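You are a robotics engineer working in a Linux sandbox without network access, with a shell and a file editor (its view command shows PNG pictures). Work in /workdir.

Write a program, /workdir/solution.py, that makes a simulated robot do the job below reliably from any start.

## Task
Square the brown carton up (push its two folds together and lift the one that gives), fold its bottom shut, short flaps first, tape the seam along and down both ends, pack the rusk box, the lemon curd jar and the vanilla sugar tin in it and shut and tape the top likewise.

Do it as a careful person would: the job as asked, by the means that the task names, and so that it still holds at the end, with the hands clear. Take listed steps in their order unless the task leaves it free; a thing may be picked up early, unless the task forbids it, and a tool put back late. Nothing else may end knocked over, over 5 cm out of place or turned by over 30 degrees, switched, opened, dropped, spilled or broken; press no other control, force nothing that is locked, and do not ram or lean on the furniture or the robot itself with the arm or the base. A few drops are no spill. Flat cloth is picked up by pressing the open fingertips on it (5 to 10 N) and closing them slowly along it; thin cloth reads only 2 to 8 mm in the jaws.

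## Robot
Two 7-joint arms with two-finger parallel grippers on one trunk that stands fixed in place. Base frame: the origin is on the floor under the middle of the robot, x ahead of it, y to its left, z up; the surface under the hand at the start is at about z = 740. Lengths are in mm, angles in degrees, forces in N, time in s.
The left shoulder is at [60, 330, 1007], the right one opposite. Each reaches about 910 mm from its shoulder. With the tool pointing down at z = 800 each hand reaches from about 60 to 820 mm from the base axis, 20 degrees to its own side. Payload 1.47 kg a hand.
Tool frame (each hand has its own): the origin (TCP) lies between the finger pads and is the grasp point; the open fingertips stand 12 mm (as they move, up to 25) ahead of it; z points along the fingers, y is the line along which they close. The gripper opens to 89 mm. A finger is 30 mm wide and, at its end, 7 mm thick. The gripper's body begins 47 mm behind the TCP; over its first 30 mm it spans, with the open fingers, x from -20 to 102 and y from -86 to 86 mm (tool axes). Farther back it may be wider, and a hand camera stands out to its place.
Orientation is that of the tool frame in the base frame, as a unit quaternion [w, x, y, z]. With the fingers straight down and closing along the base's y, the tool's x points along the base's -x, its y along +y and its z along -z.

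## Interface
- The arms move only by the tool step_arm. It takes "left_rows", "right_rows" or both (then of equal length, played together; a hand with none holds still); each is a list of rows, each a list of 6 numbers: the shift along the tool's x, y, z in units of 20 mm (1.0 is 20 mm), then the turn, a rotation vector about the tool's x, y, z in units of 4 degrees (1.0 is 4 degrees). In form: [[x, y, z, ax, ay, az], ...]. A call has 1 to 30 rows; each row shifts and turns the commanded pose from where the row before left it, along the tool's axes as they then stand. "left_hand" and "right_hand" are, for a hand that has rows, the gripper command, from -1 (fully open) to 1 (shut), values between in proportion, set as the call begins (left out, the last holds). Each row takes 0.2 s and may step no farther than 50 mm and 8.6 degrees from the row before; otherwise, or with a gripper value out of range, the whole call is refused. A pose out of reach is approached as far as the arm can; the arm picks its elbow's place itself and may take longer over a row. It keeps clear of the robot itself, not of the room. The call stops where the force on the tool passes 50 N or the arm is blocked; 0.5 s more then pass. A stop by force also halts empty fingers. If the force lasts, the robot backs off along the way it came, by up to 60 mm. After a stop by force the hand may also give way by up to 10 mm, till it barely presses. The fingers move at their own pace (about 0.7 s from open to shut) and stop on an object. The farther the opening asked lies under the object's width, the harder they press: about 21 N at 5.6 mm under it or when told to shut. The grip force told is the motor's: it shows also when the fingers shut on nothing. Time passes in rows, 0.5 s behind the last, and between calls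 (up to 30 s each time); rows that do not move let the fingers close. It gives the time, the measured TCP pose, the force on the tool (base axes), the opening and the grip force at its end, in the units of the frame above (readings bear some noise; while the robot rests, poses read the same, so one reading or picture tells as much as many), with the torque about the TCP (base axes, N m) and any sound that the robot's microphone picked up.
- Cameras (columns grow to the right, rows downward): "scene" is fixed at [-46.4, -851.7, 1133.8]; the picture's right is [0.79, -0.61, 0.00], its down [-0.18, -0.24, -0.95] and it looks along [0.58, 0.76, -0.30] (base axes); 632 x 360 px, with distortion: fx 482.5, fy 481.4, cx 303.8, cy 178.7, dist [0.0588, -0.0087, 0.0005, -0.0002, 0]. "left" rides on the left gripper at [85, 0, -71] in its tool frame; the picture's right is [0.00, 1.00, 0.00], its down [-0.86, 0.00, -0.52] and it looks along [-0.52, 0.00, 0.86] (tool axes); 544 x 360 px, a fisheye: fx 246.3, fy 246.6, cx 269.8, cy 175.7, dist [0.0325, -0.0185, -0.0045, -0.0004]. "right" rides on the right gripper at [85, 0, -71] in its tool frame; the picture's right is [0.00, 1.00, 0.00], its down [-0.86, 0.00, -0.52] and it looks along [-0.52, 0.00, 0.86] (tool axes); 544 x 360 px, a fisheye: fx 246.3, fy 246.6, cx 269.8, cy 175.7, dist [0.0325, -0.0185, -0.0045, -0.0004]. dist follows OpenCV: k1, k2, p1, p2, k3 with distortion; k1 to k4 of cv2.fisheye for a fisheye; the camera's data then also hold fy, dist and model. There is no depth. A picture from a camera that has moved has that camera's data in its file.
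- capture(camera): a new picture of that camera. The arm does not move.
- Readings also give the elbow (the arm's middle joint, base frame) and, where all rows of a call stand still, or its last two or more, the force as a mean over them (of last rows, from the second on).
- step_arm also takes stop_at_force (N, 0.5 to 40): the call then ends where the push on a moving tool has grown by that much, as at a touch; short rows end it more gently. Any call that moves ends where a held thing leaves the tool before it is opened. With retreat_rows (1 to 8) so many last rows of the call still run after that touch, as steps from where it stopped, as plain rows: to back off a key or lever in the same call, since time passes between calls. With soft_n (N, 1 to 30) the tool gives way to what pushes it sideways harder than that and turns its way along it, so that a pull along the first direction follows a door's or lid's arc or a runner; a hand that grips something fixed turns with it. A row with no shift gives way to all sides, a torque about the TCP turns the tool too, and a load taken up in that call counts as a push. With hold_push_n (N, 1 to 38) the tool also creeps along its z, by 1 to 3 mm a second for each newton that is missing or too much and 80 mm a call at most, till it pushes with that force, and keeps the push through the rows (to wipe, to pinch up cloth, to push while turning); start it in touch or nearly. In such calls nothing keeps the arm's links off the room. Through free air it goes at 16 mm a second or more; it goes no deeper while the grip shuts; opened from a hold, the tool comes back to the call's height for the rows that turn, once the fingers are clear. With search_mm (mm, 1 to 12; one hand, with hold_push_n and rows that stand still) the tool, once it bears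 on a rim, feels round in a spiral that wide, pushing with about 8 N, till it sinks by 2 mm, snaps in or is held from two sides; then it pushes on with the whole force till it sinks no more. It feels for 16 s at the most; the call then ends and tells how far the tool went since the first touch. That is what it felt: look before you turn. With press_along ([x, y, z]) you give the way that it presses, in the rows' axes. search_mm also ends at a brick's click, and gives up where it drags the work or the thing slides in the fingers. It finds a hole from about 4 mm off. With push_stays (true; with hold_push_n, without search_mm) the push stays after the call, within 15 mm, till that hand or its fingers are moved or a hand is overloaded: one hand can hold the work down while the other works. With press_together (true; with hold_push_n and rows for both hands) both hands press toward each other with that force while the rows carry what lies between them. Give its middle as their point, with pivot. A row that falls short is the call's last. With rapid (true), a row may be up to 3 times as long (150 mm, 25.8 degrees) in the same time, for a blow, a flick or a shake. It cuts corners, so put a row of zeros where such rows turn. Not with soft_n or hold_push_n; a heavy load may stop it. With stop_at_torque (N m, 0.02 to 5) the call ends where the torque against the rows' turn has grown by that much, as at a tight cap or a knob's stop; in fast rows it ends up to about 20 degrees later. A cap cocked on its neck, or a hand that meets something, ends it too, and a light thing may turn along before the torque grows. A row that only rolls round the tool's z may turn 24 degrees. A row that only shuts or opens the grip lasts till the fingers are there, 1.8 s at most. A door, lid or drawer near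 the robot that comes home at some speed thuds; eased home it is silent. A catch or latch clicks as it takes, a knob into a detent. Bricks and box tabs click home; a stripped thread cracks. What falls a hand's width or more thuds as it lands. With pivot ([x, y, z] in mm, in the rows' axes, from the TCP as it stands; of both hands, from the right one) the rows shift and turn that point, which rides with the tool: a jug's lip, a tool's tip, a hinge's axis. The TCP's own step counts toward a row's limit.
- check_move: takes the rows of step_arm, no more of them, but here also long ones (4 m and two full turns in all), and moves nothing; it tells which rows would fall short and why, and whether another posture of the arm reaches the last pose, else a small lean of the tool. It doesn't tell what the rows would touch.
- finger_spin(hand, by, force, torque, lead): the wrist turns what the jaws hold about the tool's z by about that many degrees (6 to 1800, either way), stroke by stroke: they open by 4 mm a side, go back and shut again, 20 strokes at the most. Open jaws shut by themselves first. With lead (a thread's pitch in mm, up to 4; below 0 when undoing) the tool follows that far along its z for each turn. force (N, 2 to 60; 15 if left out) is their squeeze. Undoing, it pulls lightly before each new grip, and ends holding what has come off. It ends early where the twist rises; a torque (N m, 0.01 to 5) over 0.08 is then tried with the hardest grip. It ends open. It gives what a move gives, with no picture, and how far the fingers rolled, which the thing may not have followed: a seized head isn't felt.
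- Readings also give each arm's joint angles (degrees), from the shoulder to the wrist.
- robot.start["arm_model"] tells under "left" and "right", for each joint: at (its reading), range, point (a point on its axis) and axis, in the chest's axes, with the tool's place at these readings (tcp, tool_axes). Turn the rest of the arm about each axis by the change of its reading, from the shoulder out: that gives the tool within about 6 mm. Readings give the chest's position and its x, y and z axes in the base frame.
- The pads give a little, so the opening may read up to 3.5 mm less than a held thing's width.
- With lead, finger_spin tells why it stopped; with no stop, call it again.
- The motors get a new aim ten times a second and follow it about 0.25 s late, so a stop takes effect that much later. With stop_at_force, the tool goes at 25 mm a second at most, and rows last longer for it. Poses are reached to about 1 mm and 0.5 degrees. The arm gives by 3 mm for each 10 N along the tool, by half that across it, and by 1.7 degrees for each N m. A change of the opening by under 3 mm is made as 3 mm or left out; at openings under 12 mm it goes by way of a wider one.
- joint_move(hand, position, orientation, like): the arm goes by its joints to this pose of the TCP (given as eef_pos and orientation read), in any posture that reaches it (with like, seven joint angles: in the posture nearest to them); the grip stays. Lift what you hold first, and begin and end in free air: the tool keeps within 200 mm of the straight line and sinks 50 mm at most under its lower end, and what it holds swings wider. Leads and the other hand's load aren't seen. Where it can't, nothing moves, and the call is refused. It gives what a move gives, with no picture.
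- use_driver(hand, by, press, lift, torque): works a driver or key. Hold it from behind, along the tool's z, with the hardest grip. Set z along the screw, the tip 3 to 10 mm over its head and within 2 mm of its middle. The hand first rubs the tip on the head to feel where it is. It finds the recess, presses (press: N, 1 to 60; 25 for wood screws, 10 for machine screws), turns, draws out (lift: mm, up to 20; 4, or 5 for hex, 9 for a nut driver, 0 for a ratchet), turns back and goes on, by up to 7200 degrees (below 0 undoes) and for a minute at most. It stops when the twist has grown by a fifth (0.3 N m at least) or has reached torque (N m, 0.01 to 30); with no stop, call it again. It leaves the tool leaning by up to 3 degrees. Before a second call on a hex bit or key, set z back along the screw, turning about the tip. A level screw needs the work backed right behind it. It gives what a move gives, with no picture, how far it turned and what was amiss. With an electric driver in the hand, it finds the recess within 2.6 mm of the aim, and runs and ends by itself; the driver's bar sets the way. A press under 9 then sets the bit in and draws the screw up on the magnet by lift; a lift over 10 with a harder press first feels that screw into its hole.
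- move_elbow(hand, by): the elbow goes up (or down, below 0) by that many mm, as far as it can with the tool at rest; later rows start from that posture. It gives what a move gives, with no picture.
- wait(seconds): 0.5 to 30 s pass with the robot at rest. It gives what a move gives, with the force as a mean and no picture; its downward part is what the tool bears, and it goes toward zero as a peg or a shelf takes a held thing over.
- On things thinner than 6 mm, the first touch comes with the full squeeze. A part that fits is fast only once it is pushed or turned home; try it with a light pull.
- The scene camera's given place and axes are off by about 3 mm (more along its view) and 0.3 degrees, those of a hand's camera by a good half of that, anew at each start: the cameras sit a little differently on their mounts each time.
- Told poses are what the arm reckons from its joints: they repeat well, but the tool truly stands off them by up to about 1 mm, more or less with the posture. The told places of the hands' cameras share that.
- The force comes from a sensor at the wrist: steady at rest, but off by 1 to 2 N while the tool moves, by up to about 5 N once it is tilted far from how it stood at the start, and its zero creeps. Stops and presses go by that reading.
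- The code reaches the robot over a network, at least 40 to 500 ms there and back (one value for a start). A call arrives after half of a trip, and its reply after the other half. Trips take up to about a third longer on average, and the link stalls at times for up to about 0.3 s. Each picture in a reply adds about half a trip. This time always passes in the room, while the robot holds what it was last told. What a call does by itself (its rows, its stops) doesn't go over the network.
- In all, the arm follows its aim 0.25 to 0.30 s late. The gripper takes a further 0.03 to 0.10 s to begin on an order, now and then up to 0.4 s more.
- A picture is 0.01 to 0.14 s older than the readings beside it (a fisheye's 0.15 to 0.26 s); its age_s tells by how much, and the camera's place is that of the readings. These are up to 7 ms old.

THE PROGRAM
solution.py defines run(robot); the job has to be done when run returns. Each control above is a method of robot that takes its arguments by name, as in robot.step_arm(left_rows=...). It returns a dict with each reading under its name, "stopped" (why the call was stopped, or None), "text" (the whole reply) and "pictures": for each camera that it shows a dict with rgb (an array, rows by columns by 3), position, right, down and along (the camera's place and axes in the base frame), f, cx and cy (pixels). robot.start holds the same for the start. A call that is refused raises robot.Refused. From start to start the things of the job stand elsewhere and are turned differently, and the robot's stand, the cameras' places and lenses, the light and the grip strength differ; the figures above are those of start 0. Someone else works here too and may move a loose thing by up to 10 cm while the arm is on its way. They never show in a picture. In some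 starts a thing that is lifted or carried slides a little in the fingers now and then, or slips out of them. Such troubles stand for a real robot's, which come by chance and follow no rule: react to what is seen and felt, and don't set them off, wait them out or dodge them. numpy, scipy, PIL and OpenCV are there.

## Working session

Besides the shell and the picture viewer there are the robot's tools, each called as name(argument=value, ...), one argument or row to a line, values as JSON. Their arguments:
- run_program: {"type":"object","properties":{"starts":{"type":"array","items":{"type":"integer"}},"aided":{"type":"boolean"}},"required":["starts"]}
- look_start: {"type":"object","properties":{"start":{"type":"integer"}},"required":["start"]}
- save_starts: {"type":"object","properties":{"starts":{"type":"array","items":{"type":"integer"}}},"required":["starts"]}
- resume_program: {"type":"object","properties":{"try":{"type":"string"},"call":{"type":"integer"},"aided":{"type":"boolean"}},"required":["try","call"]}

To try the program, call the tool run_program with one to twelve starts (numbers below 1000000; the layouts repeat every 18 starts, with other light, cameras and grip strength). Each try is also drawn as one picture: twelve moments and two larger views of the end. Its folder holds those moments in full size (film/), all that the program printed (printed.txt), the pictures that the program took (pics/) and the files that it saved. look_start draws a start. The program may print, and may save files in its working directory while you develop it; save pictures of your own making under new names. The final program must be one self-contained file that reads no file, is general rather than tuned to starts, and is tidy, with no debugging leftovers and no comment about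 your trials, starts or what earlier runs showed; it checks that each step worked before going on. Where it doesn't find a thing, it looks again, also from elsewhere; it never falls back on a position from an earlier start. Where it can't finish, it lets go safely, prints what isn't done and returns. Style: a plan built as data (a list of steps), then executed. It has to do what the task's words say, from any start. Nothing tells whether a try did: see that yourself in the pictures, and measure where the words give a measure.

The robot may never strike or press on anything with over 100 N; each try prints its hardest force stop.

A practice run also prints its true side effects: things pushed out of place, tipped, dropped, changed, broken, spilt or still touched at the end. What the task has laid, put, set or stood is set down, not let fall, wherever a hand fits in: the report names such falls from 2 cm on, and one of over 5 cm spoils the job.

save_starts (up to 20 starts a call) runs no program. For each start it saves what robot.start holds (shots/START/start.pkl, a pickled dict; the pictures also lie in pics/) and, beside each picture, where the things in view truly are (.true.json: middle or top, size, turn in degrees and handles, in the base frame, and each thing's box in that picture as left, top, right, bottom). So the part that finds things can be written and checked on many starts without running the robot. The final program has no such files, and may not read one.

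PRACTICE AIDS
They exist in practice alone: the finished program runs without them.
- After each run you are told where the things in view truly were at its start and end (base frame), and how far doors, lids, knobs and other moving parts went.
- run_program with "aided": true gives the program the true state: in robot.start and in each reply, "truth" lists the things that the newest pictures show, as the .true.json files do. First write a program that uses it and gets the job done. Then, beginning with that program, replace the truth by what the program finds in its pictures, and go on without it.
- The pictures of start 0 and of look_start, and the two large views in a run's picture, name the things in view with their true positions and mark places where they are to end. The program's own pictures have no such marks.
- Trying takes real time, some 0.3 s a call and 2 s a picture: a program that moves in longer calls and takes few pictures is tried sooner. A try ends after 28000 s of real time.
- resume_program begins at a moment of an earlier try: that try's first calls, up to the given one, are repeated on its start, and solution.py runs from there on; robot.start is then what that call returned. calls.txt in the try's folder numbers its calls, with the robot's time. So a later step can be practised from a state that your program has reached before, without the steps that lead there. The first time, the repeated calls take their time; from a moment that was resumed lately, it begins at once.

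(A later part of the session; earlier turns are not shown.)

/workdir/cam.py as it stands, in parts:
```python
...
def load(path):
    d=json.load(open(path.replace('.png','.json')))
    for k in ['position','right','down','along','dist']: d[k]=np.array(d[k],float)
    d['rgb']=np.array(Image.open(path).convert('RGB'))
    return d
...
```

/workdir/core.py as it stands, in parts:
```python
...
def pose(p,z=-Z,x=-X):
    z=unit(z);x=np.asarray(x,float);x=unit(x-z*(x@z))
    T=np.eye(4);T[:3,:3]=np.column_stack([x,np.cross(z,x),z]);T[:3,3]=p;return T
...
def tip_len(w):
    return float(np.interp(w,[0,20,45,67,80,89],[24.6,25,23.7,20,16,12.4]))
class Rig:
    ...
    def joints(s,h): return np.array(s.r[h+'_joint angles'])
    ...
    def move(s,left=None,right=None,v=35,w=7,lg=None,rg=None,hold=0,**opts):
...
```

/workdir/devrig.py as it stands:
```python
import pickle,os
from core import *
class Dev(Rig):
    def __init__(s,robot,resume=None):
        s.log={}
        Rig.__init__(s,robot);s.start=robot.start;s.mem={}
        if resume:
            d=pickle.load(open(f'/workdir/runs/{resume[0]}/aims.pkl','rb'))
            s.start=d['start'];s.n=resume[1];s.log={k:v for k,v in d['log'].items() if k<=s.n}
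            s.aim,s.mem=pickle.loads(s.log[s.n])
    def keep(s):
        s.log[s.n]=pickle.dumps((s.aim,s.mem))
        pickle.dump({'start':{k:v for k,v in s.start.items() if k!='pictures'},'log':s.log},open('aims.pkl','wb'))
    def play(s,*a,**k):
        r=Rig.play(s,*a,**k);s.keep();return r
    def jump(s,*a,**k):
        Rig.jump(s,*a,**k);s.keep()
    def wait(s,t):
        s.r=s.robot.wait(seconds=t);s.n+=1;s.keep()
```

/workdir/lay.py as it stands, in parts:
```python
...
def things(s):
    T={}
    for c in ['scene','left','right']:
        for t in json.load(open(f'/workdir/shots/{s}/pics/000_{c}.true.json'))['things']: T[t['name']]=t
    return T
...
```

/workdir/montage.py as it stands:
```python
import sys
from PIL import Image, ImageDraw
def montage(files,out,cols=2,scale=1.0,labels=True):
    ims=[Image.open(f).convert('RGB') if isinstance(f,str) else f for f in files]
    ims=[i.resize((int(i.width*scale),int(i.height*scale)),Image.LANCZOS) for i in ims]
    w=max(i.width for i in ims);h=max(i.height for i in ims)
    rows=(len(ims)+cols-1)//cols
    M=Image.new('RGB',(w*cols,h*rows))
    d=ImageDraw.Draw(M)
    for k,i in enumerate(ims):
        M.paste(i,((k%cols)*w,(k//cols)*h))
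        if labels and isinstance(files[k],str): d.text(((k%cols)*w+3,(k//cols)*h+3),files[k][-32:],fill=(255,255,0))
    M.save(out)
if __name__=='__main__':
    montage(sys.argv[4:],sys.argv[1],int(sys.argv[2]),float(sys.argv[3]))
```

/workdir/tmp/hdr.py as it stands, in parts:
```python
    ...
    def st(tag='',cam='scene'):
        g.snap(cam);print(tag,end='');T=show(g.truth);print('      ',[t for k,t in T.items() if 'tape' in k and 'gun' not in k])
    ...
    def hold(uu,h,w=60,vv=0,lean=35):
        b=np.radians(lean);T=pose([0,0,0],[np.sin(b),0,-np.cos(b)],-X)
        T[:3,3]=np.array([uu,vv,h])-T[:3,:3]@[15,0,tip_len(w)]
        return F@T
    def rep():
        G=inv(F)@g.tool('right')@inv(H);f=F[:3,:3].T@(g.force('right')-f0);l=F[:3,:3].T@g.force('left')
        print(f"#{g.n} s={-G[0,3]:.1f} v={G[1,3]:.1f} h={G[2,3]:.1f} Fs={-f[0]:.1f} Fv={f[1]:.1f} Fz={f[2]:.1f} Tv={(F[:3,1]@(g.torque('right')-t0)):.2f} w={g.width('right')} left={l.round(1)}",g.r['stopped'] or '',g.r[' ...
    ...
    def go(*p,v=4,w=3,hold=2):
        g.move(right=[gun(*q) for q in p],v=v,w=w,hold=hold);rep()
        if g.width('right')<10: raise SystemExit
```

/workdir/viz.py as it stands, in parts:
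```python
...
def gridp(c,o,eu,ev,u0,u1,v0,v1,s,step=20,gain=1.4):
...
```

resume_program(
  try="030_start3",
  call=134,
  aided=true,
)

```text
start 3: the program ran to its end; ended at 265 s after 10 calls; force stops 0; side effects: carton back bottom is still touched; carton front bottom is still touched; tape gun is still touched; picture: runs/031_start3/film.png
truly, at the start (base frame, mm): brown carton middle [421.0, -54.0, 742.0], turned -94.0 degrees; rusk box middle [457.0, 310.0, 770.0], turned -50.0 degrees; brown carton inside top [376.0, -51.0, 818.0], turned -94.0 degrees; lemon curd jar middle [379.0, 264.0, 772.0], turned -53.0 degrees; vanilla sugar tin middle [319.0, 193.0, 770.0], turned -53.0 degrees; brown carton back wall middle [411.0, -204.0, 751.0], turned to 178.0 degrees (shut 90.0, open 0.0); brown carton back top flap middle [499.0, -209.0, 751.0], turned to 0.0 degrees (shut 90.0, open 0.0); brown carton front top flap middle [509.0, -60.0, 742.0], turned to 0.0 degrees (shut 90.0, open 0.0); brown carton left wall middle [423.0, -19.0, 748.0], turned to 2.0 degrees (shut 90.0, open 0.0); brown carton left top flap middle [508.0, -25.0, 748.0], turned to 0.0 degrees (shut 90.0, open 0.0); brown carton back bottom flap middle [322.0, -198.0, 751.0], turned to 0.0 degrees (shut 90.0, open 0.0); gift board middle [385.0, 256.0, 745.0], turned -53.0 degrees; brown carton front bottom flap middle [332.0, -48.0, 742.0], turned to 0.0 degrees (shut 90.0, open 0.0); brown carton left bottom flap middle [338.0, -13.0, 748.0], turned to 0.0 degrees (shut 90.0, open 0.0); red tape gun middle [416.0, -454.0, 769.0], turned 15.0 degrees; carton leaflet middle [736.0, 146.0, 873.0], turned -97.0 degrees
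truly, at the end (base frame, mm): brown carton middle [375.0, -163.0, 866.0], turned -53.0 degrees; rusk box middle [457.0, 310.0, 770.0], turned -50.0 degrees; brown carton inside top [436.0, -117.0, 911.0], turned -53.0 degrees; lemon curd jar middle [379.0, 264.0, 772.0], turned -53.0 degrees; vanilla sugar tin middle [319.0, 193.0, 770.0], turned -53.0 degrees; brown carton left bottom flap middle [392.0, -61.0, 908.0], turned to 97.7 degrees (shut 90.0, open 0.0); red tape gun middle [402.0, -73.0, 1132.0], turned -58.0 degrees; brown carton left wall middle [371.0, -30.0, 866.0], turned to 87.4 degrees (shut 90.0, open 0.0); brown carton front bottom flap middle [405.0, -140.0, 917.0], turned to 90.5 degrees (shut 90.0, open 0.0); brown carton back bottom flap middle [471.0, -99.0, 917.0], turned to 90.5 degrees (shut 90.0, open 0.0); brown carton back wall middle [501.0, -76.0, 866.0], turned to 92.6 degrees (shut 90.0, open 0.0); brown carton right bottom flap middle [484.0, -178.0, 907.0], turned to 98.8 degrees (shut 90.0, open 0.0); brown carton left top flap middle [371.0, -30.0, 782.0], turned to 0.0 degrees (shut 90.0, open 0.0); brown carton front top flap middle [375.0, -163.0, 778.0], turned to 0.3 degrees (shut 90.0, open 0.0); brown carton right wall middle [506.0, -209.0, 866.0], turned to 87.4 degrees (shut 90.0, open 0.0); gift board middle [385.0, 256.0, 745.0], turned -53.0 degrees
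truly, parts that move: brown carton back wall turns from 90 (shut) to 0 (open) degrees: 178 at the start, 92.6 to 178 on the way, 92.6 at the end; brown carton back top flap turns from 90 (shut) to 0 (open) degrees: 0 at the start, 0 to 0.8 on the way, 0.7 at the end; brown carton front top flap turns from 90 (shut) to 0 (open) degrees: 0 at the start, 0 to 0.5 on the way, 0.3 at the end; brown carton left wall turns from 90 (shut) to 0 (open) degrees: 2 at the start, 2 to 87.4 on the way, 87.4 at the end; brown carton left top flap turns from 90 (shut) to 0 (open) degrees: 0 at the start, 0 to 0 on the way, 0 at the end; brown carton back bottom flap turns from 90 (shut) to 0 (open) degrees: 0 at the start, 0 to 90.6 on the way, 90.5 at the end; brown carton front bottom flap turns from 90 (shut) to 0 (open) degrees: 0 at the start, 0 to 90.5 on the way, 90.5 at the end; brown carton left bottom flap turns from 90 (shut) to 0 (open) degrees: 0 at the start, 0 to 97.7 on the way, 97.7 at the end
#135 s=12.7 v=1.5 h=11.3 Fs=-1.1 Fv=-0.1 Fz=2.6 Tv=0.08 w=22.0 left=[-1.5 -0.5 11. ]  
   SHORT right 23.8 6.7 [ -7.  -58.7  50.3 147.1  23.8  29.7 158.7]
#136 s=10.7 v=3.0 h=10.2 Fs=1.0 Fv=0.7 Fz=8.0 Tv=-0.47 w=22.0 left=[-1.3 -0.5 11. ]  
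   TRUE ([375.0, -163.0, 866.0], -53.0, 90) bBf=91 btf=1 bw=93 fBf=90 ftf=0 lBf=98 ltf=0 lw=87 rBf=99 rw=87
       []
   SHORT right 19.5 6.7 [ -7.  -58.7  50.3 147.1  23.8  29.7 158.7]
#138 s=10.7 v=3.0 h=10.2 Fs=1.1 Fv=0.9 Fz=7.7 Tv=-0.47 w=22.0 left=[-1.  -0.4 11. ]  
   TRUE ([375.0, -163.0, 866.0], -53.0, 90) bBf=90 btf=1 bw=93 fBf=90 ftf=0 lBf=98 ltf=0 lw=87 rBf=99 rw=87
       []
   SHORT right 27.6 6.7 [ -7.  -58.7  50.3 147.1  23.8  29.7 158.7]
#140 s=10.6 v=2.9 h=10.2 Fs=1.2 Fv=1.3 Fz=7.7 Tv=-0.47 w=22.0 left=[-1.  -0.5 11. ]  
   TRUE ([375.0, -163.0, 866.0], -53.0, 90) bBf=90 btf=1 bw=93 fBf=90 ftf=0 lBf=98 ltf=0 lw=87 rBf=99 rw=87
       []
   SHORT right 8.4 1.4 [-11.  -60.4  49.3 137.2  18.7  39.8 157.7]
#142 s=8.7 v=-2.6 h=71.1 Fs=0.1 Fv=-0.0 Fz=-4.4 Tv=0.30 w=22.0 left=[-1.6 -0.6 11.2]  
   TRUE ([375.0, -163.0, 866.0], -53.0, 90) bBf=90 btf=1 bw=93 fBf=90 ftf=0 lBf=98 ltf=0 lw=87 rBf=99 rw=87
       []
   TRUE ([375.0, -163.0, 866.0], -53.0, 90) bBf=90 btf=1 bw=93 fBf=90 ftf=0 lBf=98 ltf=0 lw=87 rBf=99 rw=87
       []
```

```bash
cd /workdir && ls runs/031_start3/pics && python montage.py tmp/m.png 2 1.5 $(ls runs/031_start3/pics/*.png | tail -3)
```

```text
177_scene.json
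177_scene.png
179_scene.json
179_scene.png
181_scene.json
181_scene.png
183_scene.json
183_scene.png
184_left.json
184_left.png
```

View /workdir/tmp/m.png

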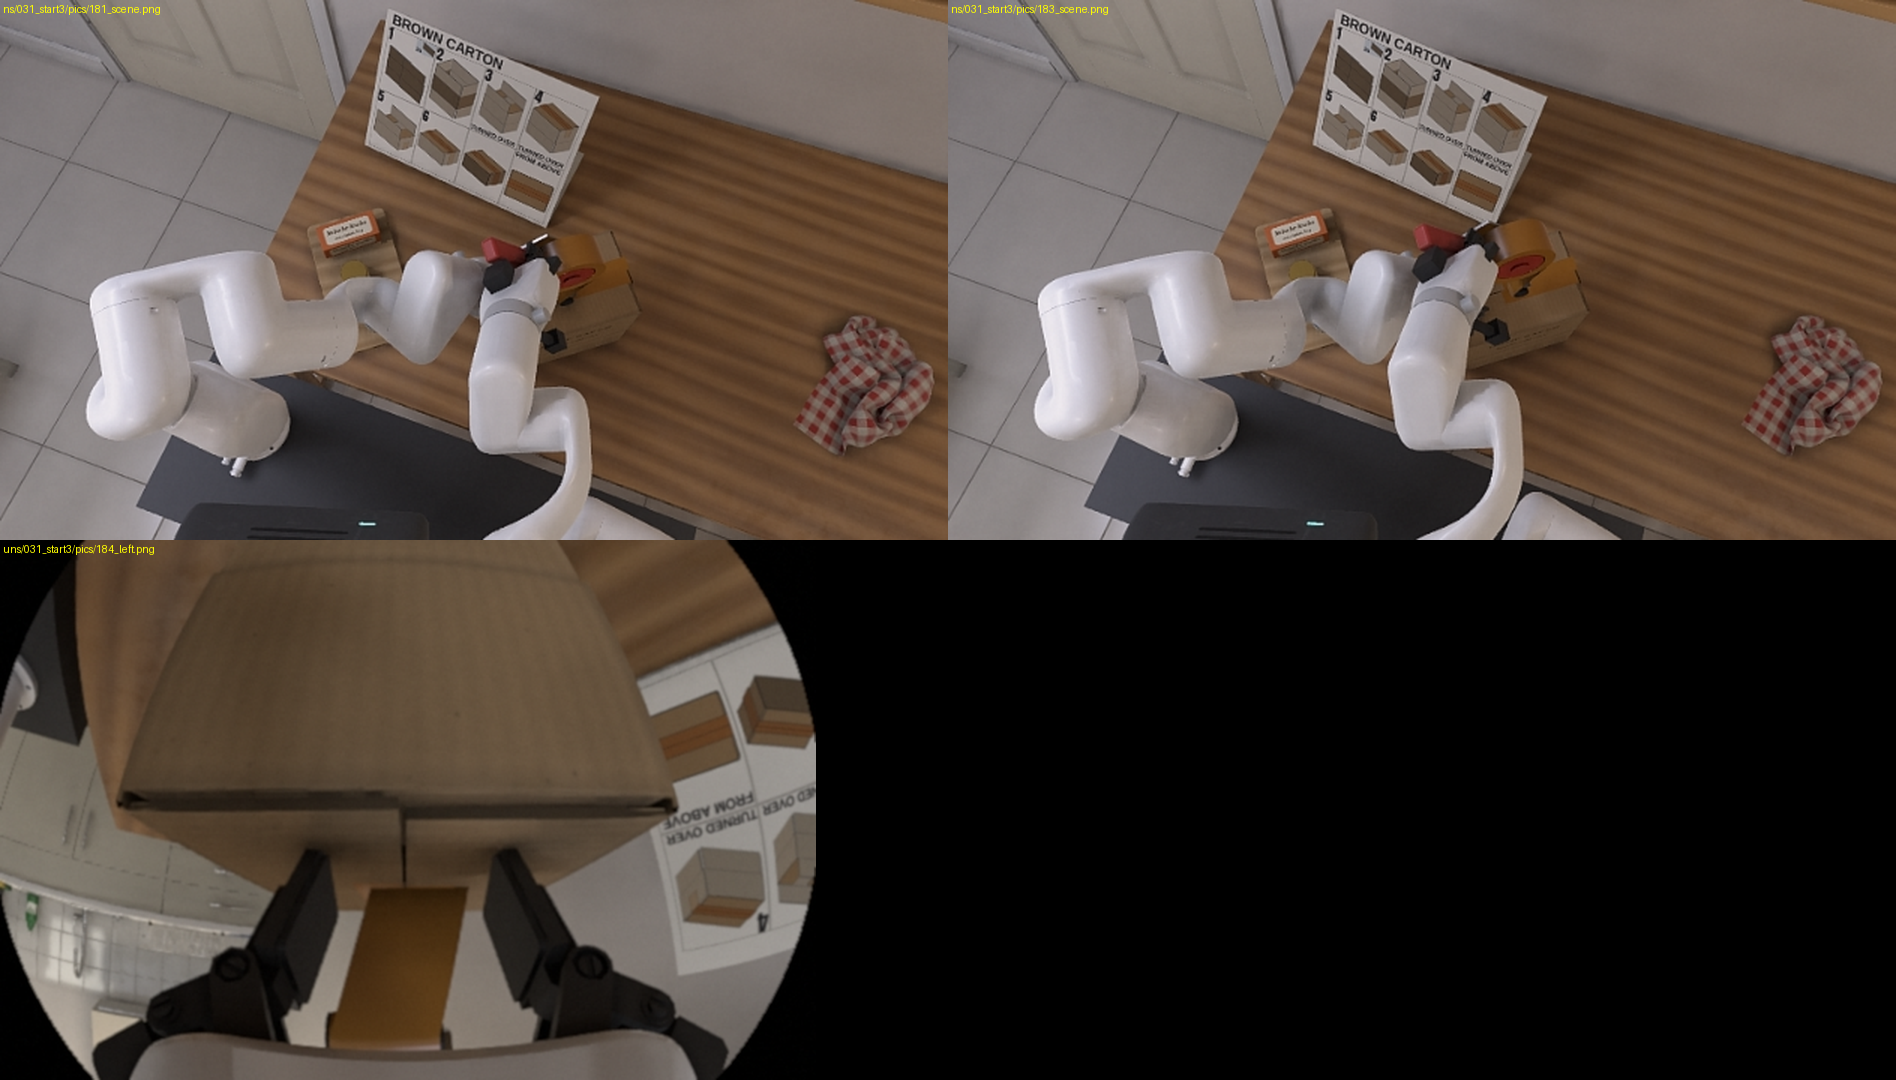

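```bash
cd /workdir
sed "s/RESUME/('030_start3',134)/" tmp/hdr.py > solution.py && cat >> solution.py <<'E'
    f0=np.array([0,0,-4.3])
    def hold2(ss,vv,h,lean=22,az=70,w=60):
        b=np.radians(lean);a=np.radians(az);d=np.array([-np.cos(a),np.sin(a),0])
        T=pose([0,0,0],-d*np.sin(b)-Z*np.cos(b),d)
        T[:3,3]=np.array([-ss,vv,h])-T[:3,:3]@[15,0,tip_len(w)]
        return F@T
    def arms(): print('     L',g.joints('left'),at(inv(F),g.r['left_elbow']).round(),' R',g.joints('right'),at(inv(F),g.r['right_elbow']).round())
    arms()
    g.move(left=[hold(-80,30),hold2(60,130,60)],v=20);rep();arms()
    go((40,7,10),v=6)
    go((60,7,25),v=6);arms()
    go((98,7,52),v=6);arms();st()
    g.move(left=[hold2(0,50,40),hold2(0,50,-14)],v=10,hold=2);rep();arms();st();st(cam='left')
    go((110,7,52),(116,4,52),v=3)
    go((119,-3,52),v=3)
    go((119,-20,52),v=3)
    go((119,-48,52),v=3);arms();st()
    for p in (46,42,38,34,30):
        go((119,-48,p),w=1);print(g.r['text'][-200:] if p==46 else '')
    st()
    go((135,-48,30));st()
    go((160,-40,30));st()
E
```

```text
(no output)
```

resume_program(
  try="030_start3",
  call=134,
  aided=true,
)

```text
start 3: the program ran to its end; ended at 302 s after 24 calls; force stops 0; side effects: carton back bottom is still touched; tape gun is still touched; picture: runs/032_start3/film.png
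truly, at the start (base frame, mm): brown carton middle [421.0, -54.0, 742.0], turned -94.0 degrees; rusk box middle [457.0, 310.0, 770.0], turned -50.0 degrees; brown carton inside top [376.0, -51.0, 818.0], turned -94.0 degrees; lemon curd jar middle [379.0, 264.0, 772.0], turned -53.0 degrees; vanilla sugar tin middle [319.0, 193.0, 770.0], turned -53.0 degrees; brown carton back wall middle [411.0, -204.0, 751.0], turned to 178.0 degrees (shut 90.0, open 0.0); brown carton back top flap middle [499.0, -209.0, 751.0], turned to 0.0 degrees (shut 90.0, open 0.0); brown carton front top flap middle [509.0, -60.0, 742.0], turned to 0.0 degrees (shut 90.0, open 0.0); brown carton left wall middle [423.0, -19.0, 748.0], turned to 2.0 degrees (shut 90.0, open 0.0); brown carton left top flap middle [508.0, -25.0, 748.0], turned to 0.0 degrees (shut 90.0, open 0.0); brown carton back bottom flap middle [322.0, -198.0, 751.0], turned to 0.0 degrees (shut 90.0, open 0.0); gift board middle [385.0, 256.0, 745.0], turned -53.0 degrees; brown carton front bottom flap middle [332.0, -48.0, 742.0], turned to 0.0 degrees (shut 90.0, open 0.0); brown carton left bottom flap middle [338.0, -13.0, 748.0], turned to 0.0 degrees (shut 90.0, open 0.0); red tape gun middle [416.0, -454.0, 769.0], turned 15.0 degrees; carton leaflet middle [736.0, 146.0, 873.0], turned -97.0 degrees
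truly, at the end (base frame, mm): brown carton middle [375.0, -163.0, 866.0], turned -53.0 degrees; rusk box middle [457.0, 310.0, 770.0], turned -50.0 degrees; brown carton inside top [436.0, -117.0, 911.0], turned -53.0 degrees; lemon curd jar middle [379.0, 264.0, 772.0], turned -53.0 degrees; vanilla sugar tin middle [319.0, 193.0, 770.0], turned -53.0 degrees; brown carton back bottom flap middle [471.0, -99.0, 917.0], turned to 90.5 degrees (shut 90.0, open 0.0); red tape gun middle [325.0, 21.0, 1048.0], turned -75.0 degrees; brown carton back wall middle [501.0, -76.0, 866.0], turned to 92.6 degrees (shut 90.0, open 0.0); brown carton front bottom flap middle [405.0, -140.0, 917.0], turned to 90.5 degrees (shut 90.0, open 0.0); brown carton right bottom flap middle [484.0, -178.0, 907.0], turned to 98.8 degrees (shut 90.0, open 0.0); brown carton left bottom flap middle [392.0, -62.0, 908.0], turned to 97.7 degrees (shut 90.0, open 0.0); brown carton right wall middle [505.0, -209.0, 866.0], turned to 87.4 degrees (shut 90.0, open 0.0); brown carton left wall middle [371.0, -30.0, 866.0], turned to 87.4 degrees (shut 90.0, open 0.0); brown carton back top flap middle [501.0, -76.0, 778.0], turned to 0.4 degrees (shut 90.0, open 0.0); brown carton left top flap middle [371.0, -30.0, 782.0], turned to 0.0 degrees (shut 90.0, open 0.0); brown carton front top flap middle [375.0, -163.0, 778.0], turned to 0.7 degrees (shut 90.0, open 0.0)
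truly, parts that move: brown carton back wall turns from 90 (shut) to 0 (open) degrees: 178 at the start, 92.6 to 178 on the way, 92.6 at the end; brown carton back top flap turns from 90 (shut) to 0 (open) degrees: 0 at the start, 0 to 0.8 on the way, 0.4 at the end; brown carton front top flap turns from 90 (shut) to 0 (open) degrees: 0 at the start, 0 to 0.8 on the way, 0.7 at the end; brown carton left wall turns from 90 (shut) to 0 (open) degrees: 2 at the start, 2 to 87.4 on the way, 87.4 at the end; brown carton left top flap turns from 90 (shut) to 0 (open) degrees: 0 at the start, 0 to 0 on the way, 0 at the end; brown carton back bottom flap turns from 90 (shut) to 0 (open) degrees: 0 at the start, 0 to 90.6 on the way, 90.5 at the end; brown carton front bottom flap turns from 90 (shut) to 0 (open) degrees: 0 at the start, 0 to 90.5 on the way, 90.5 at the end; brown carton left bottom flap turns from 90 (shut) to 0 (open) degrees: 0 at the start, 0 to 97.7 on the way, 97.7 at the end
eft=[-4.4 -0.7 16.3]  
     L [13.9 26.  29.7 93.4 10.6 61.1 92.6] [-439.   54.  331.]  R [-12.3 -73.   71.8 134.2  17.7  42.1 173.2] [-298. -571.  188.]
   TRUE ([375.0, -163.0, 866.0], -53.0, 90) bBf=90 bw=93 fBf=90 ftf=0 lBf=98 ltf=0 lw=87 rBf=99 rw=87
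       []
   TRUE ([375.0, -163.0, 866.0], -53.0, 90) bBf=90 btf=1 bw=93 fBf=90 ftf=0 lBf=98 ltf=0 lw=87 rBf=99 rw=87
       []
   SHORT right 17.8 0.4 [-12.  -71.9  72.1 133.5  15.9  42.4 174.9]
#144 s=98.0 v=0.1 h=9.3 Fs=0.5 Fv=0.4 Fz=6.7 Tv=-0.55 w=22.4 left=[-4.4 -0.7 16.3]  
   SHORT right 23.3 0.4 [-12.  -71.9  72.1 133.5  15.9  42.4 174.9]
#145 s=98.0 v=0.1 h=9.3 Fs=0.6 Fv=0.2 Fz=6.7 Tv=-0.56 w=22.4 left=[-4.3 -0.8 16.3]  
   SHORT right 35.0 0.5 [-12.  -71.9  72.1 133.5  15.9  42.4 174.9]
#146 s=97.7 v=-0.5 h=9.5 Fs=0.4 Fv=0.3 Fz=6.8 Tv=-0.55 w=22.4 left=[-4.3 -0.8 16.2]  
   SHORT right 60.1 0.5 [-12.  -71.9  72.1 133.5  15.9  42.4 174.9]
#147 s=97.7 v=-0.5 h=9.5 Fs=0.2 Fv=0.6 Fz=7.0 Tv=-0.54 w=22.4 left=[-4.2 -0.7 16.1]  
     L [13.9 26.  29.7 93.4 10.6 61.  92.7] [-439.   54.  331.]  R [-12.  -71.9  72.1 133.5  15.9  42.4 174.9] [-297. -571.  194.]
   TRUE ([375.0, -163.0, 866.0], -53.0, 90) bBf=91 btf=1 bw=93 fBf=90 ftf=0 lBf=98 ltf=0 lw=87 rBf=99 rw=87
       []
   SHORT right 43.6 6.4 [-12.1 -72.   72.1 133.5  16.   42.4 174.9]
#149 s=97.9 v=-0.1 h=9.4 Fs=0.2 Fv=0.2 Fz=8.6 Tv=-0.84 w=22.4 left=[-4.2 -0.7 16.2]  
.0 mm and 1.0 degrees)
right joints allow a turn about the tool's z of: [0.0, -360.0]
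chest position: [-0.2, -0.0, 1006.8]
chest axes: [[1.0, 0.0, 0.0004], [0.0, 1.0, -0.0001], [-0.0004, 0.0001, 1.0]]
#150 s=117.2 v=0.9 h=-43.5 Fs=0.9 Fv=1.1 Fz=12.4 Tv=-1.50 w=39.2 left=[-3.6 -1.4 16.4]  

#151 s=117.0 v=-0.7 h=-43.7 Fs=1.1 Fv=1.1 Fz=12.9 Tv=-1.51 w=40.0 left=[-3.5 -1.4 16.3]  

#152 s=117.6 v=-0.3 h=-43.9 Fs=1.6 Fv=0.9 Fz=12.8 Tv=-1.35 w=41.1 left=[-3.5 -1.4 16.3]  

#153 s=116.9 v=-0.7 h=-45.5 Fs=1.2 Fv=1.3 Fz=12.4 Tv=-1.16 w=42.0 left=[-3.4 -1.4 16.3]  

   TRUE ([374.0, -164.0, 866.0], -53.0, 90) bBf=91 btf=0 bw=93 fBf=90 ftf=1 lBf=98 ltf=0 lw=87 rBf=99 rw=87
       []
#155 s=131.1 v=-2.3 h=-46.0 Fs=-0.8 Fv=0.2 Fz=11.0 Tv=-1.29 w=42.0 left=[-3.6 -1.2 16.4]  
   TRUE ([375.0, -163.0, 866.0], -53.0, 90) bBf=90 btf=0 bw=93 fBf=90 ftf=1 lBf=98 ltf=0 lw=87 rBf=99 rw=87
       []
#157 s=160.5 v=-1.0 h=-40.8 Fs=-0.5 Fv=0.5 Fz=7.6 Tv=-0.59 w=39.2 left=[-3.6 -1.2 16.5]  
   TRUE ([375.0, -163.0, 866.0], -53.0, 90) bBf=90 btf=0 bw=93 fBf=90 ftf=1 lBf=98 ltf=0 lw=87 rBf=99 rw=87
       []
```

```bash
cd /workdir && cat kin.py && head -30 runs/032_start3/printed.txt && grep -n "" runs/032_start3/calls.txt | tail -30 | cut -c1-200
```

```text
from core import *
class Arm:
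    def __init__(s,start,h):
        m=start['arm_model'][h];s.h=h
        C=shift(start['chest position']);C[:3,:3]=np.array(start['chest axes']).T
        s.q0=np.array(m['at']);s.lim=np.array(m['range']);s.pt=at(C,np.array(m['point']));s.ax=np.array(m['axis'])@C[:3,:3].T
        s.ax/=np.linalg.norm(s.ax,axis=1)[:,None]
        T=shift(m['tcp']);T[:3,:3]=Rot.from_matrix(np.array(m['tool_axes']).T).as_matrix();s.T0=C@T
        s.K=[np.cross(np.eye(3),a) for a in s.ax]
    def fk(s,q):
        R=np.eye(3);t=np.zeros(3);P=np.zeros((7,3));A=np.zeros((7,3))
        for i,a in enumerate(np.radians(q-s.q0)):
            P[i]=R@s.pt[i]+t;A[i]=R@s.ax[i];K=s.K[i]
            R=R@(np.eye(3)+np.sin(a)*K+(1-np.cos(a))*K@K);t=P[i]-R@s.pt[i]
        M=shift(t);M[:3,:3]=R
        return M@s.T0,P,A
    def ik(s,T,q,it=60,lift=0):
        q=np.array(q,float)
        for k in range(it):
            F,P,A=s.fk(q)
            e=np.r_[(T[:3,3]-F[:3,3])/300,Rot.from_matrix(T[:3,:3]@F[:3,:3].T).as_rotvec()]
            if np.linalg.norm(e)<1e-3 and (not lift or k>it-10): break
            J=np.vstack([np.cross(A,F[:3,3]-P).T/300,A.T])
            Ji=J.T@np.linalg.inv(J@J.T+1e-3*np.eye(6));d=Ji@e
            if lift and k<=it-10:
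                gz=np.r_[np.cross(A[:3],P[3]-P[:3])[:,2]/300,np.zeros(4)];d+=(np.eye(7)-Ji@J)@gz*lift
            d*=min(1,0.3/np.abs(d).max())
            q=np.clip(q+np.degrees(d),s.lim[:,0]+2,s.lim[:,1]-2)
        return q,gap(s.fk(q)[0],T)
     L [  4.7  -8.6  48.5 143.   38.7   8.1 145.2] [-564.  -67.  382.]  R [ 18.9 -39.8   7.5 145.5   8.8  28.8 160. ] [-110. -567.  346.]
#135 t250.8  l:[391.6, -53.9, 969.2] F[-0.4, 0.3, -0.4] w59.2 stopped in row 3 (left hand): the held thing left the tool; the comman 
#136 s=-18.1 v=1.7 h=11.2 Fs=-0.4 Fv=-0.3 Fz=0.8 Tv=0.28 w=22.0 left=[-0.3 -0.3 -0.2]  
     L [ 3.  17.2 29.1 93.6 14.5 72.7 83.3] [-483.   51.  354.]  R [ 19.  -39.7   7.4 145.4   9.1  28.9 159.8] [-109. -567.  346.]
   SHORT right 5.7 1.2 [ 10.6 -44.1  23.  145.3  19.2  31.5 161. ]
#137 s=41.1 v=1.1 h=11.3 Fs=-0.4 Fv=0.1 Fz=3.2 Tv=0.18 w=22.0 left=[-0.5 -0.2 -0.3]  
#138 s=56.9 v=1.2 h=11.3 Fs=-0.5 Fv=-0.3 Fz=9.6 Tv=-0.34 w=22.0 left=[-0.6 -0.2 -0.4]  
     L [ 3.  17.1 29.1 93.7 14.6 72.6 83.3] [-483.   51.  354.]  R [ -5.8 -56.4  48.2 142.5  26.3  35.7 160.6] [-239. -567.  278.]
#139 s=94.1 v=0.3 h=9.0 Fs=0.6 Fv=0.4 Fz=6.7 Tv=-0.49 w=22.4 left=[-0.6 -0.  -0.3]  
     L [ 3.  17.1 29.  93.7 14.6 72.6 83.3] [-483.   51.  354.]  R [-12.3 -72.9  71.9 134.1  17.7  42.2 173.3] [-298. -571.  190.]
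   TRUE ([375.0, -163.0, 866.0], -53.0, 90) bBf=90 bw=93 fBf=90 ftf=0 lBf=98 ltf=0 lw=87 rBf=99 rw=87
       []
#141 s=93.5 v=0.3 h=9.5 Fs=0.3 Fv=0.4 Fz=6.7 Tv=-0.50 w=22.4 left=[-4.4 -0.7 16.3]  
     L [13.9 26.  29.7 93.4 10.6 61.1 92.6] [-439.   54.  331.]  R [-12.3 -73.   71.8 134.2  17.7  42.1 173.2] [-298. -571.  188.]
   TRUE ([375.0, -163.0, 866.0], -53.0, 90) bBf=90 bw=93 fBf=90 ftf=0 lBf=98 ltf=0 lw=87 rBf=99 rw=87
       []
   TRUE ([375.0, -163.0, 866.0], -53.0, 90) bBf=90 btf=1 bw=93 fBf=90 ftf=0 lBf=98 ltf=0 lw=87 rBf=99 rw=87
       []
   SHORT right 17.8 0.4 [-12.  -71.9  72.1 133.5  15.9  42.4 174.9]
#144 s=98.0 v=0.1 h=9.3 Fs=0.5 Fv=0.4 Fz=6.7 Tv=-0.55 w=22.4 left=[-4.4 -0.7 16.3]  
   SHORT right 23.3 0.4 [-12.  -71.9  72.1 133.5  15.9  42.4 174.9]
#145 s=98.0 v=0.1 h=9.3 Fs=0.6 Fv=0.2 Fz=6.7 Tv=-0.56 w=22.4 left=[-4.3 -0.8 16.3]  
   SHORT right 35.0 0.5 [-12.  -71.9  72.1 133.5  15.9  42.4 174.9]
#146 s=97.7 v=-0.5 h=9.5 Fs=0.4 Fv=0.3 Fz=6.8 Tv=-0.55 w=22.4 left=[-4.3 -0.8 16.2]  
   SHORT right 60.1 0.5 [-12.  -71.9  72.1 133.5  15.9  42.4 174.9]
#147 s=97.7 v=-0.5 h=9.5 Fs=0.2 Fv=0.6 Fz=7.0 Tv=-0.54 w=22.4 left=[-4.2 -0.7 16.1]  
     L [13.9 26.  29.7 93.4 10.6 61.  92.7] [-439.   54.  331.]  R [-12.  -71.9  72.1 133.5  15.9  42.4 174.9] [-297. -571.  194.]
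   TRUE ([375.0, -163.0, 866.0], -53.0, 90) bBf=91 btf=1 bw=93 fBf=90 ftf=0 lBf=98 ltf=0 lw=87 rBf=99 rw=87
       []
   SHORT right 43.6 6.4 [-12.1 -72.   72.1 133.5  16.   42.4 174.9]
129:129 239.4 s step_arm
130:130 241.3 s step_arm
131:131 243.4 s step_arm
132:132 243.7 s capture
133:133 246.5 s step_arm
134:134 249.3 s step_arm
135:135 250.8 s step_arm
136:136 254.0 s step_arm
137:137 257.1 s step_arm
138:138 260.6 s step_arm
139:139 265.8 s step_arm
140:140 266.0 s capture
141:141 270.7 s step_arm
142:142 270.9 s capture
143:143 271.2 s capture
144:144 273.9 s step_arm
145:145 276.6 s step_arm
146:146 280.1 s step_arm
147:147 285.5 s step_arm
148:148 285.7 s capture
149:149 286.9 s step_arm
150:150 290.2 s step_arm
151:151 292.2 s step_arm
152:152 294.1 s step_arm
153:153 296.1 s step_arm
154:154 296.3 s capture
155:155 298.3 s step_arm
156:156 298.5 s capture
157:157 301.2 s step_arm
158:158 301.4 s capture
```

View /workdir/runs/032_start3/film.png

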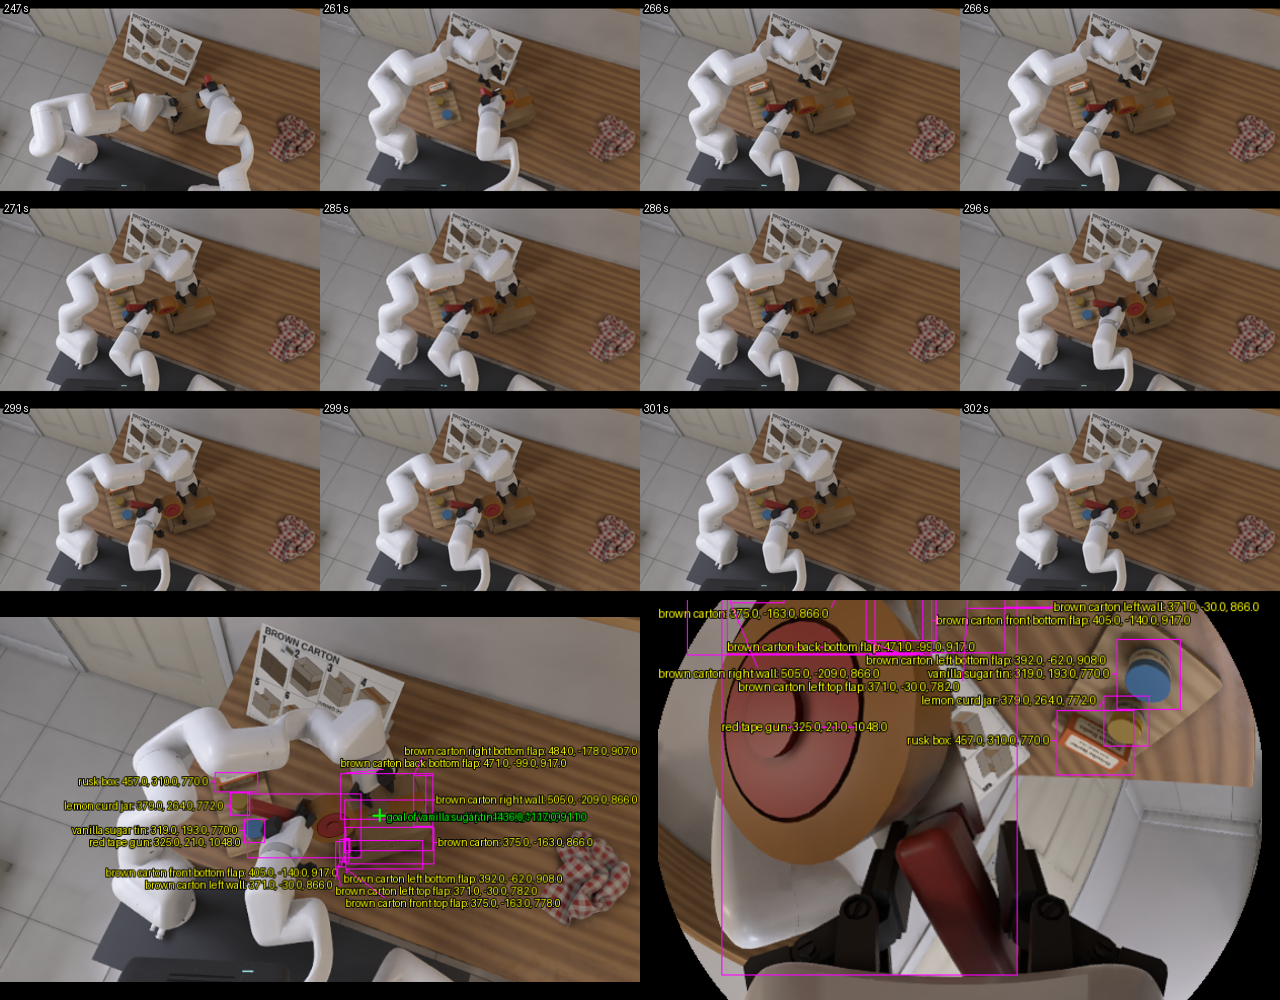

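```bash
cd /workdir
cat lay.py; cat viz.py | head -40; python - <<'E'
from lay import *
for s in range(18):
    T=things(s)
    def f(k):
        t=T.get(k)
        return '-' if t is None else '(%4d,%4d|%4d)'%(t['centre'][0],t['centre'][1],t['yaw'])
    print(s,*[k[:5]+f(k) for k in ('brown carton','gift board','red tape gun','carton leaflet','rusk box','lemon curd jar','vanilla sugar tin')])
E
```

```text
import json,pickle,numpy as np
from core import *
def things(s):
    T={}
    for c in ['scene','left','right']:
        for t in json.load(open(f'/workdir/shots/{s}/pics/000_{c}.true.json'))['things']: T[t['name']]=t
    return T
def fr(t,z=740): return shift(*t['centre'][:2],z)@turn(Z,t['yaw'])
from cam import *
from montage import montage
from PIL import ImageDraw
def gridp(c,o,eu,ev,u0,u1,v0,v1,s,step=20,gain=1.4):
    o,eu,ev=map(lambda a:np.array(a,float),(o,eu,ev))
    im=Image.fromarray(plane(c,o+eu*u0+ev*v1,eu,-ev,int((u1-u0)/s),int((v1-v0)/s),s))
    im=Image.eval(im,lambda v:min(255,int(v*gain)));d=ImageDraw.Draw(im)
    us=range(int(np.ceil(u0/step)*step),int(u1),step);vs=range(int(np.ceil(v0/step)*step),int(v1),step)
    for x in us:
        for y in vs:
            u,v=(x-u0)/s,(v1-y)/s;d.ellipse([u-1,v-1,u+1,v+1],fill=(0,255,255))
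        d.text(((x-u0)/s,0),str(x),fill=(255,0,0))
    for y in vs: d.text((0,(v1-y)/s-5),str(y),fill=(255,0,0))
    return im
0 brown( 399,-190| -68) gift ( 372, 138|  20) red t- carto( 698,  23| -90) rusk ( 342, 223|  23) lemon( 363, 135|  20) vanil( 412,  57|  20)
1 brown( 369,-206| -98) gift ( 440, 135|-111) red t( 443,-549|  18) carto- rusk ( 524, 103|-108) lemon( 444, 144|-111) vanil( 352, 157|-111)
2 brown( 417,-209| -94) gift ( 421,  67|   1) red t( 440,-554|  -3) carto( 828, -35| -94) rusk ( 420, 157|   4) lemon( 411,  67|   1) vanil( 433, -23|   1)
3 brown( 421, -54| -94) gift ( 385, 256| -53) red t( 416,-454|  15) carto( 736, 146| -97) rusk ( 457, 310| -50) lemon( 379, 264| -53) vanil( 319, 193| -53)
4 brown( 508,-181| -66) gift ( 565, 105| 124) red t- carto- rusk ( 490,  55| 127) lemon( 571,  96| 124) vanil( 635, 163| 124)
5 brown( 516,-166| -79) gift ( 495, 166| 161) red t( 439,-541|   8) carto( 787,  82| -74) rusk ( 466,  81| 164) lemon( 504, 163| 161) vanil( 515, 254| 161)
6 brown( 435,  -2| -81) gift ( 519, 249|  93) red t- carto- rusk ( 429, 245|  96) lemon( 519, 239|  93) vanil( 608, 263|  93)
7 brown( 426, -72|-110) gift ( 383, 243| 153) red t( 424,-430|  -1) carto( 761, 160| -89) rusk ( 342, 163| 156) lemon( 392, 238| 153) vanil( 415, 327| 153)
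8 brown( 498,-124|-121) gift ( 530, 200| -93) red t( 538,-469|   8) carto- rusk ( 620, 194| -90) lemon( 531, 210| -93) vanil( 440, 195| -93)
9 brown( 382,-175| -83) gift ( 385,  60| -87) red t- carto- rusk ( 475,  64| -84) lemon( 384,  70| -87) vanil( 296,  45| -87)
10 brown( 459,-179| -95) gift ( 510,  91| -83) red t- carto- rusk ( 599, 102| -80) lemon( 508, 101| -83) vanil( 421,  70| -83)
11 brown( 381,-183| -78) gift ( 392,  78|  72) red t( 421,-554|  19) carto( 730,  53| -99) rusk ( 307, 106|  75) lemon( 389,  68|  72) vanil( 481,  60|  72)
12 brown( 423, -40| -98) gift ( 373, 257|-120) red t( 416,-403|  -1) carto( 782, 150|-109) rusk ( 451, 213|-117) lemon( 378, 266|-120) vanil( 289, 293|-120)
13 brown( 385, -80| -86) gift ( 342, 202|  12) red t( 398,-406|  -1) carto( 735,  90| -86) rusk ( 323, 290|  15) lemon( 332, 200|  12) vanil( 371, 116|  12)
14 brown( 452, -45| -66) gift ( 482, 269| 126) red t- carto- rusk ( 410, 215| 129) lemon( 488, 261| 126) vanil( 549, 330| 126)
15 brown( 413,-229| -99) gift ( 457,  93| 132) red t( 375,-606|   9) carto( 761, -67| -89) rusk ( 390,  33| 135) lemon( 464,  86| 132) vanil( 517, 161| 132)
16 brown( 458,-285| -92) gift ( 469,  18|-152) red t( 464,-637|  12) carto- rusk ( 511, -62|-149) lemon( 478,  22|-152) vanil( 418,  93|-152)
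17 brown( 361, -94| -92) gift ( 473, 195|  27) red t( 424,-493| -11) carto( 776,  60| -99) rusk ( 431, 275|  30) lemon( 464, 190|  27) vanil( 523, 119|  27)
```

```bash
cd /workdir && cat cam.py && cat > tmp/rect.py <<'E'
import sys; sys.path.insert(0,'/workdir')
from viz import *
from PIL import Image
ims=[]
for s in map(int,sys.argv[1:]):
    row=None
    acc=[]
    for cam in ('scene','left','right'):
        c=load(f'/workdir/shots/{s}/pics/000_{cam}.png')
        acc.append(np.array(gridp(c,[0,0,740],[0,-1,0],[1,0,0],-450,850,100,950,2.5,step=100,gain=1.2)))
    ims.append(np.hstack(acc))
Image.fromarray(np.vstack(ims)).save('/workdir/tmp/m.png')
E
python tmp/rect.py 4 5 8 16
```

```text
import numpy as np, json, cv2
from PIL import Image
def load(path):
    d=json.load(open(path.replace('.png','.json')))
    for k in ['position','right','down','along','dist']: d[k]=np.array(d[k],float)
    d['rgb']=np.array(Image.open(path).convert('RGB'))
    return d
def project(c,P):
    P=np.asarray(P,float);D=P-c['position']
    x,y,z=D@c['right'],D@c['down'],D@c['along']
    k=c['dist']
    if c['model']=='fisheye':
        r=np.hypot(x,y)+1e-9;t=np.arctan2(r,z);t2=t*t
        td=t*(1+k[0]*t2+k[1]*t2**2+k[2]*t2**3+k[3]*t2**4)
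        td=np.where(t>1.35,10,td)
        u,v=x/r*td,y/r*td
    else:
        a,b=x/z,y/z;r2=a*a+b*b;s=1+k[0]*r2+k[1]*r2*r2+k[4]*r2**3
        u=a*s+2*k[2]*a*b+k[3]*(r2+2*a*a);v=b*s+k[2]*(r2+2*b*b)+2*k[3]*a*b
    return np.stack([c['cx']+c['f']*u,c['cy']+c['fy']*v],-1)
def rays(c,uv):
    uv=np.asarray(uv,float);u=(uv[...,0]-c['cx'])/c['f'];v=(uv[...,1]-c['cy'])/c['fy'];k=c['dist']
    if c['model']=='fisheye':
        td=np.hypot(u,v)+1e-9;t=td.copy()
        for _ in range(12):
            t2=t*t;t=td/(1+k[0]*t2+k[1]*t2**2+k[2]*t2**3+k[3]*t2**4)
        x,y,z=np.sin(t)*u/td,np.sin(t)*v/td,np.cos(t)
    else:
        x,y=u.copy(),v.copy()
        for _ in range(10):
            r2=x*x+y*y;s=1+k[0]*r2+k[1]*r2*r2;x,y=u/s,v/s
        z=np.ones_like(x)
    d=x[...,None]*c['right']+y[...,None]*c['down']+z[...,None]*c['along']
    return d/np.linalg.norm(d,axis=-1,keepdims=True)
def hit(c,uv,z):
    d=rays(c,uv);return c['position']+d*((z-c['position'][2])/d[...,2])[...,None]
def plane(c,o,eu,ev,w,h,s=1.0):
    U,V=np.meshgrid(np.arange(w)*s,np.arange(h)*s)
    P=np.asarray(o,float)+U[...,None]*np.asarray(eu,float)+V[...,None]*np.asarray(ev,float)
    m=project(c,P).astype(np.float32)
    return cv2.remap(c['rgb'],m[...,0],m[...,1],cv2.INTER_CUBIC)
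def tri(obs):
    A=np.zeros((3,3));b=np.zeros(3)
    for c,uv in obs:
        d=rays(c,uv);M=np.eye(3)-np.outer(d,d);A+=M;b+=M@c['position']
    return np.linalg.solve(A,b)
```

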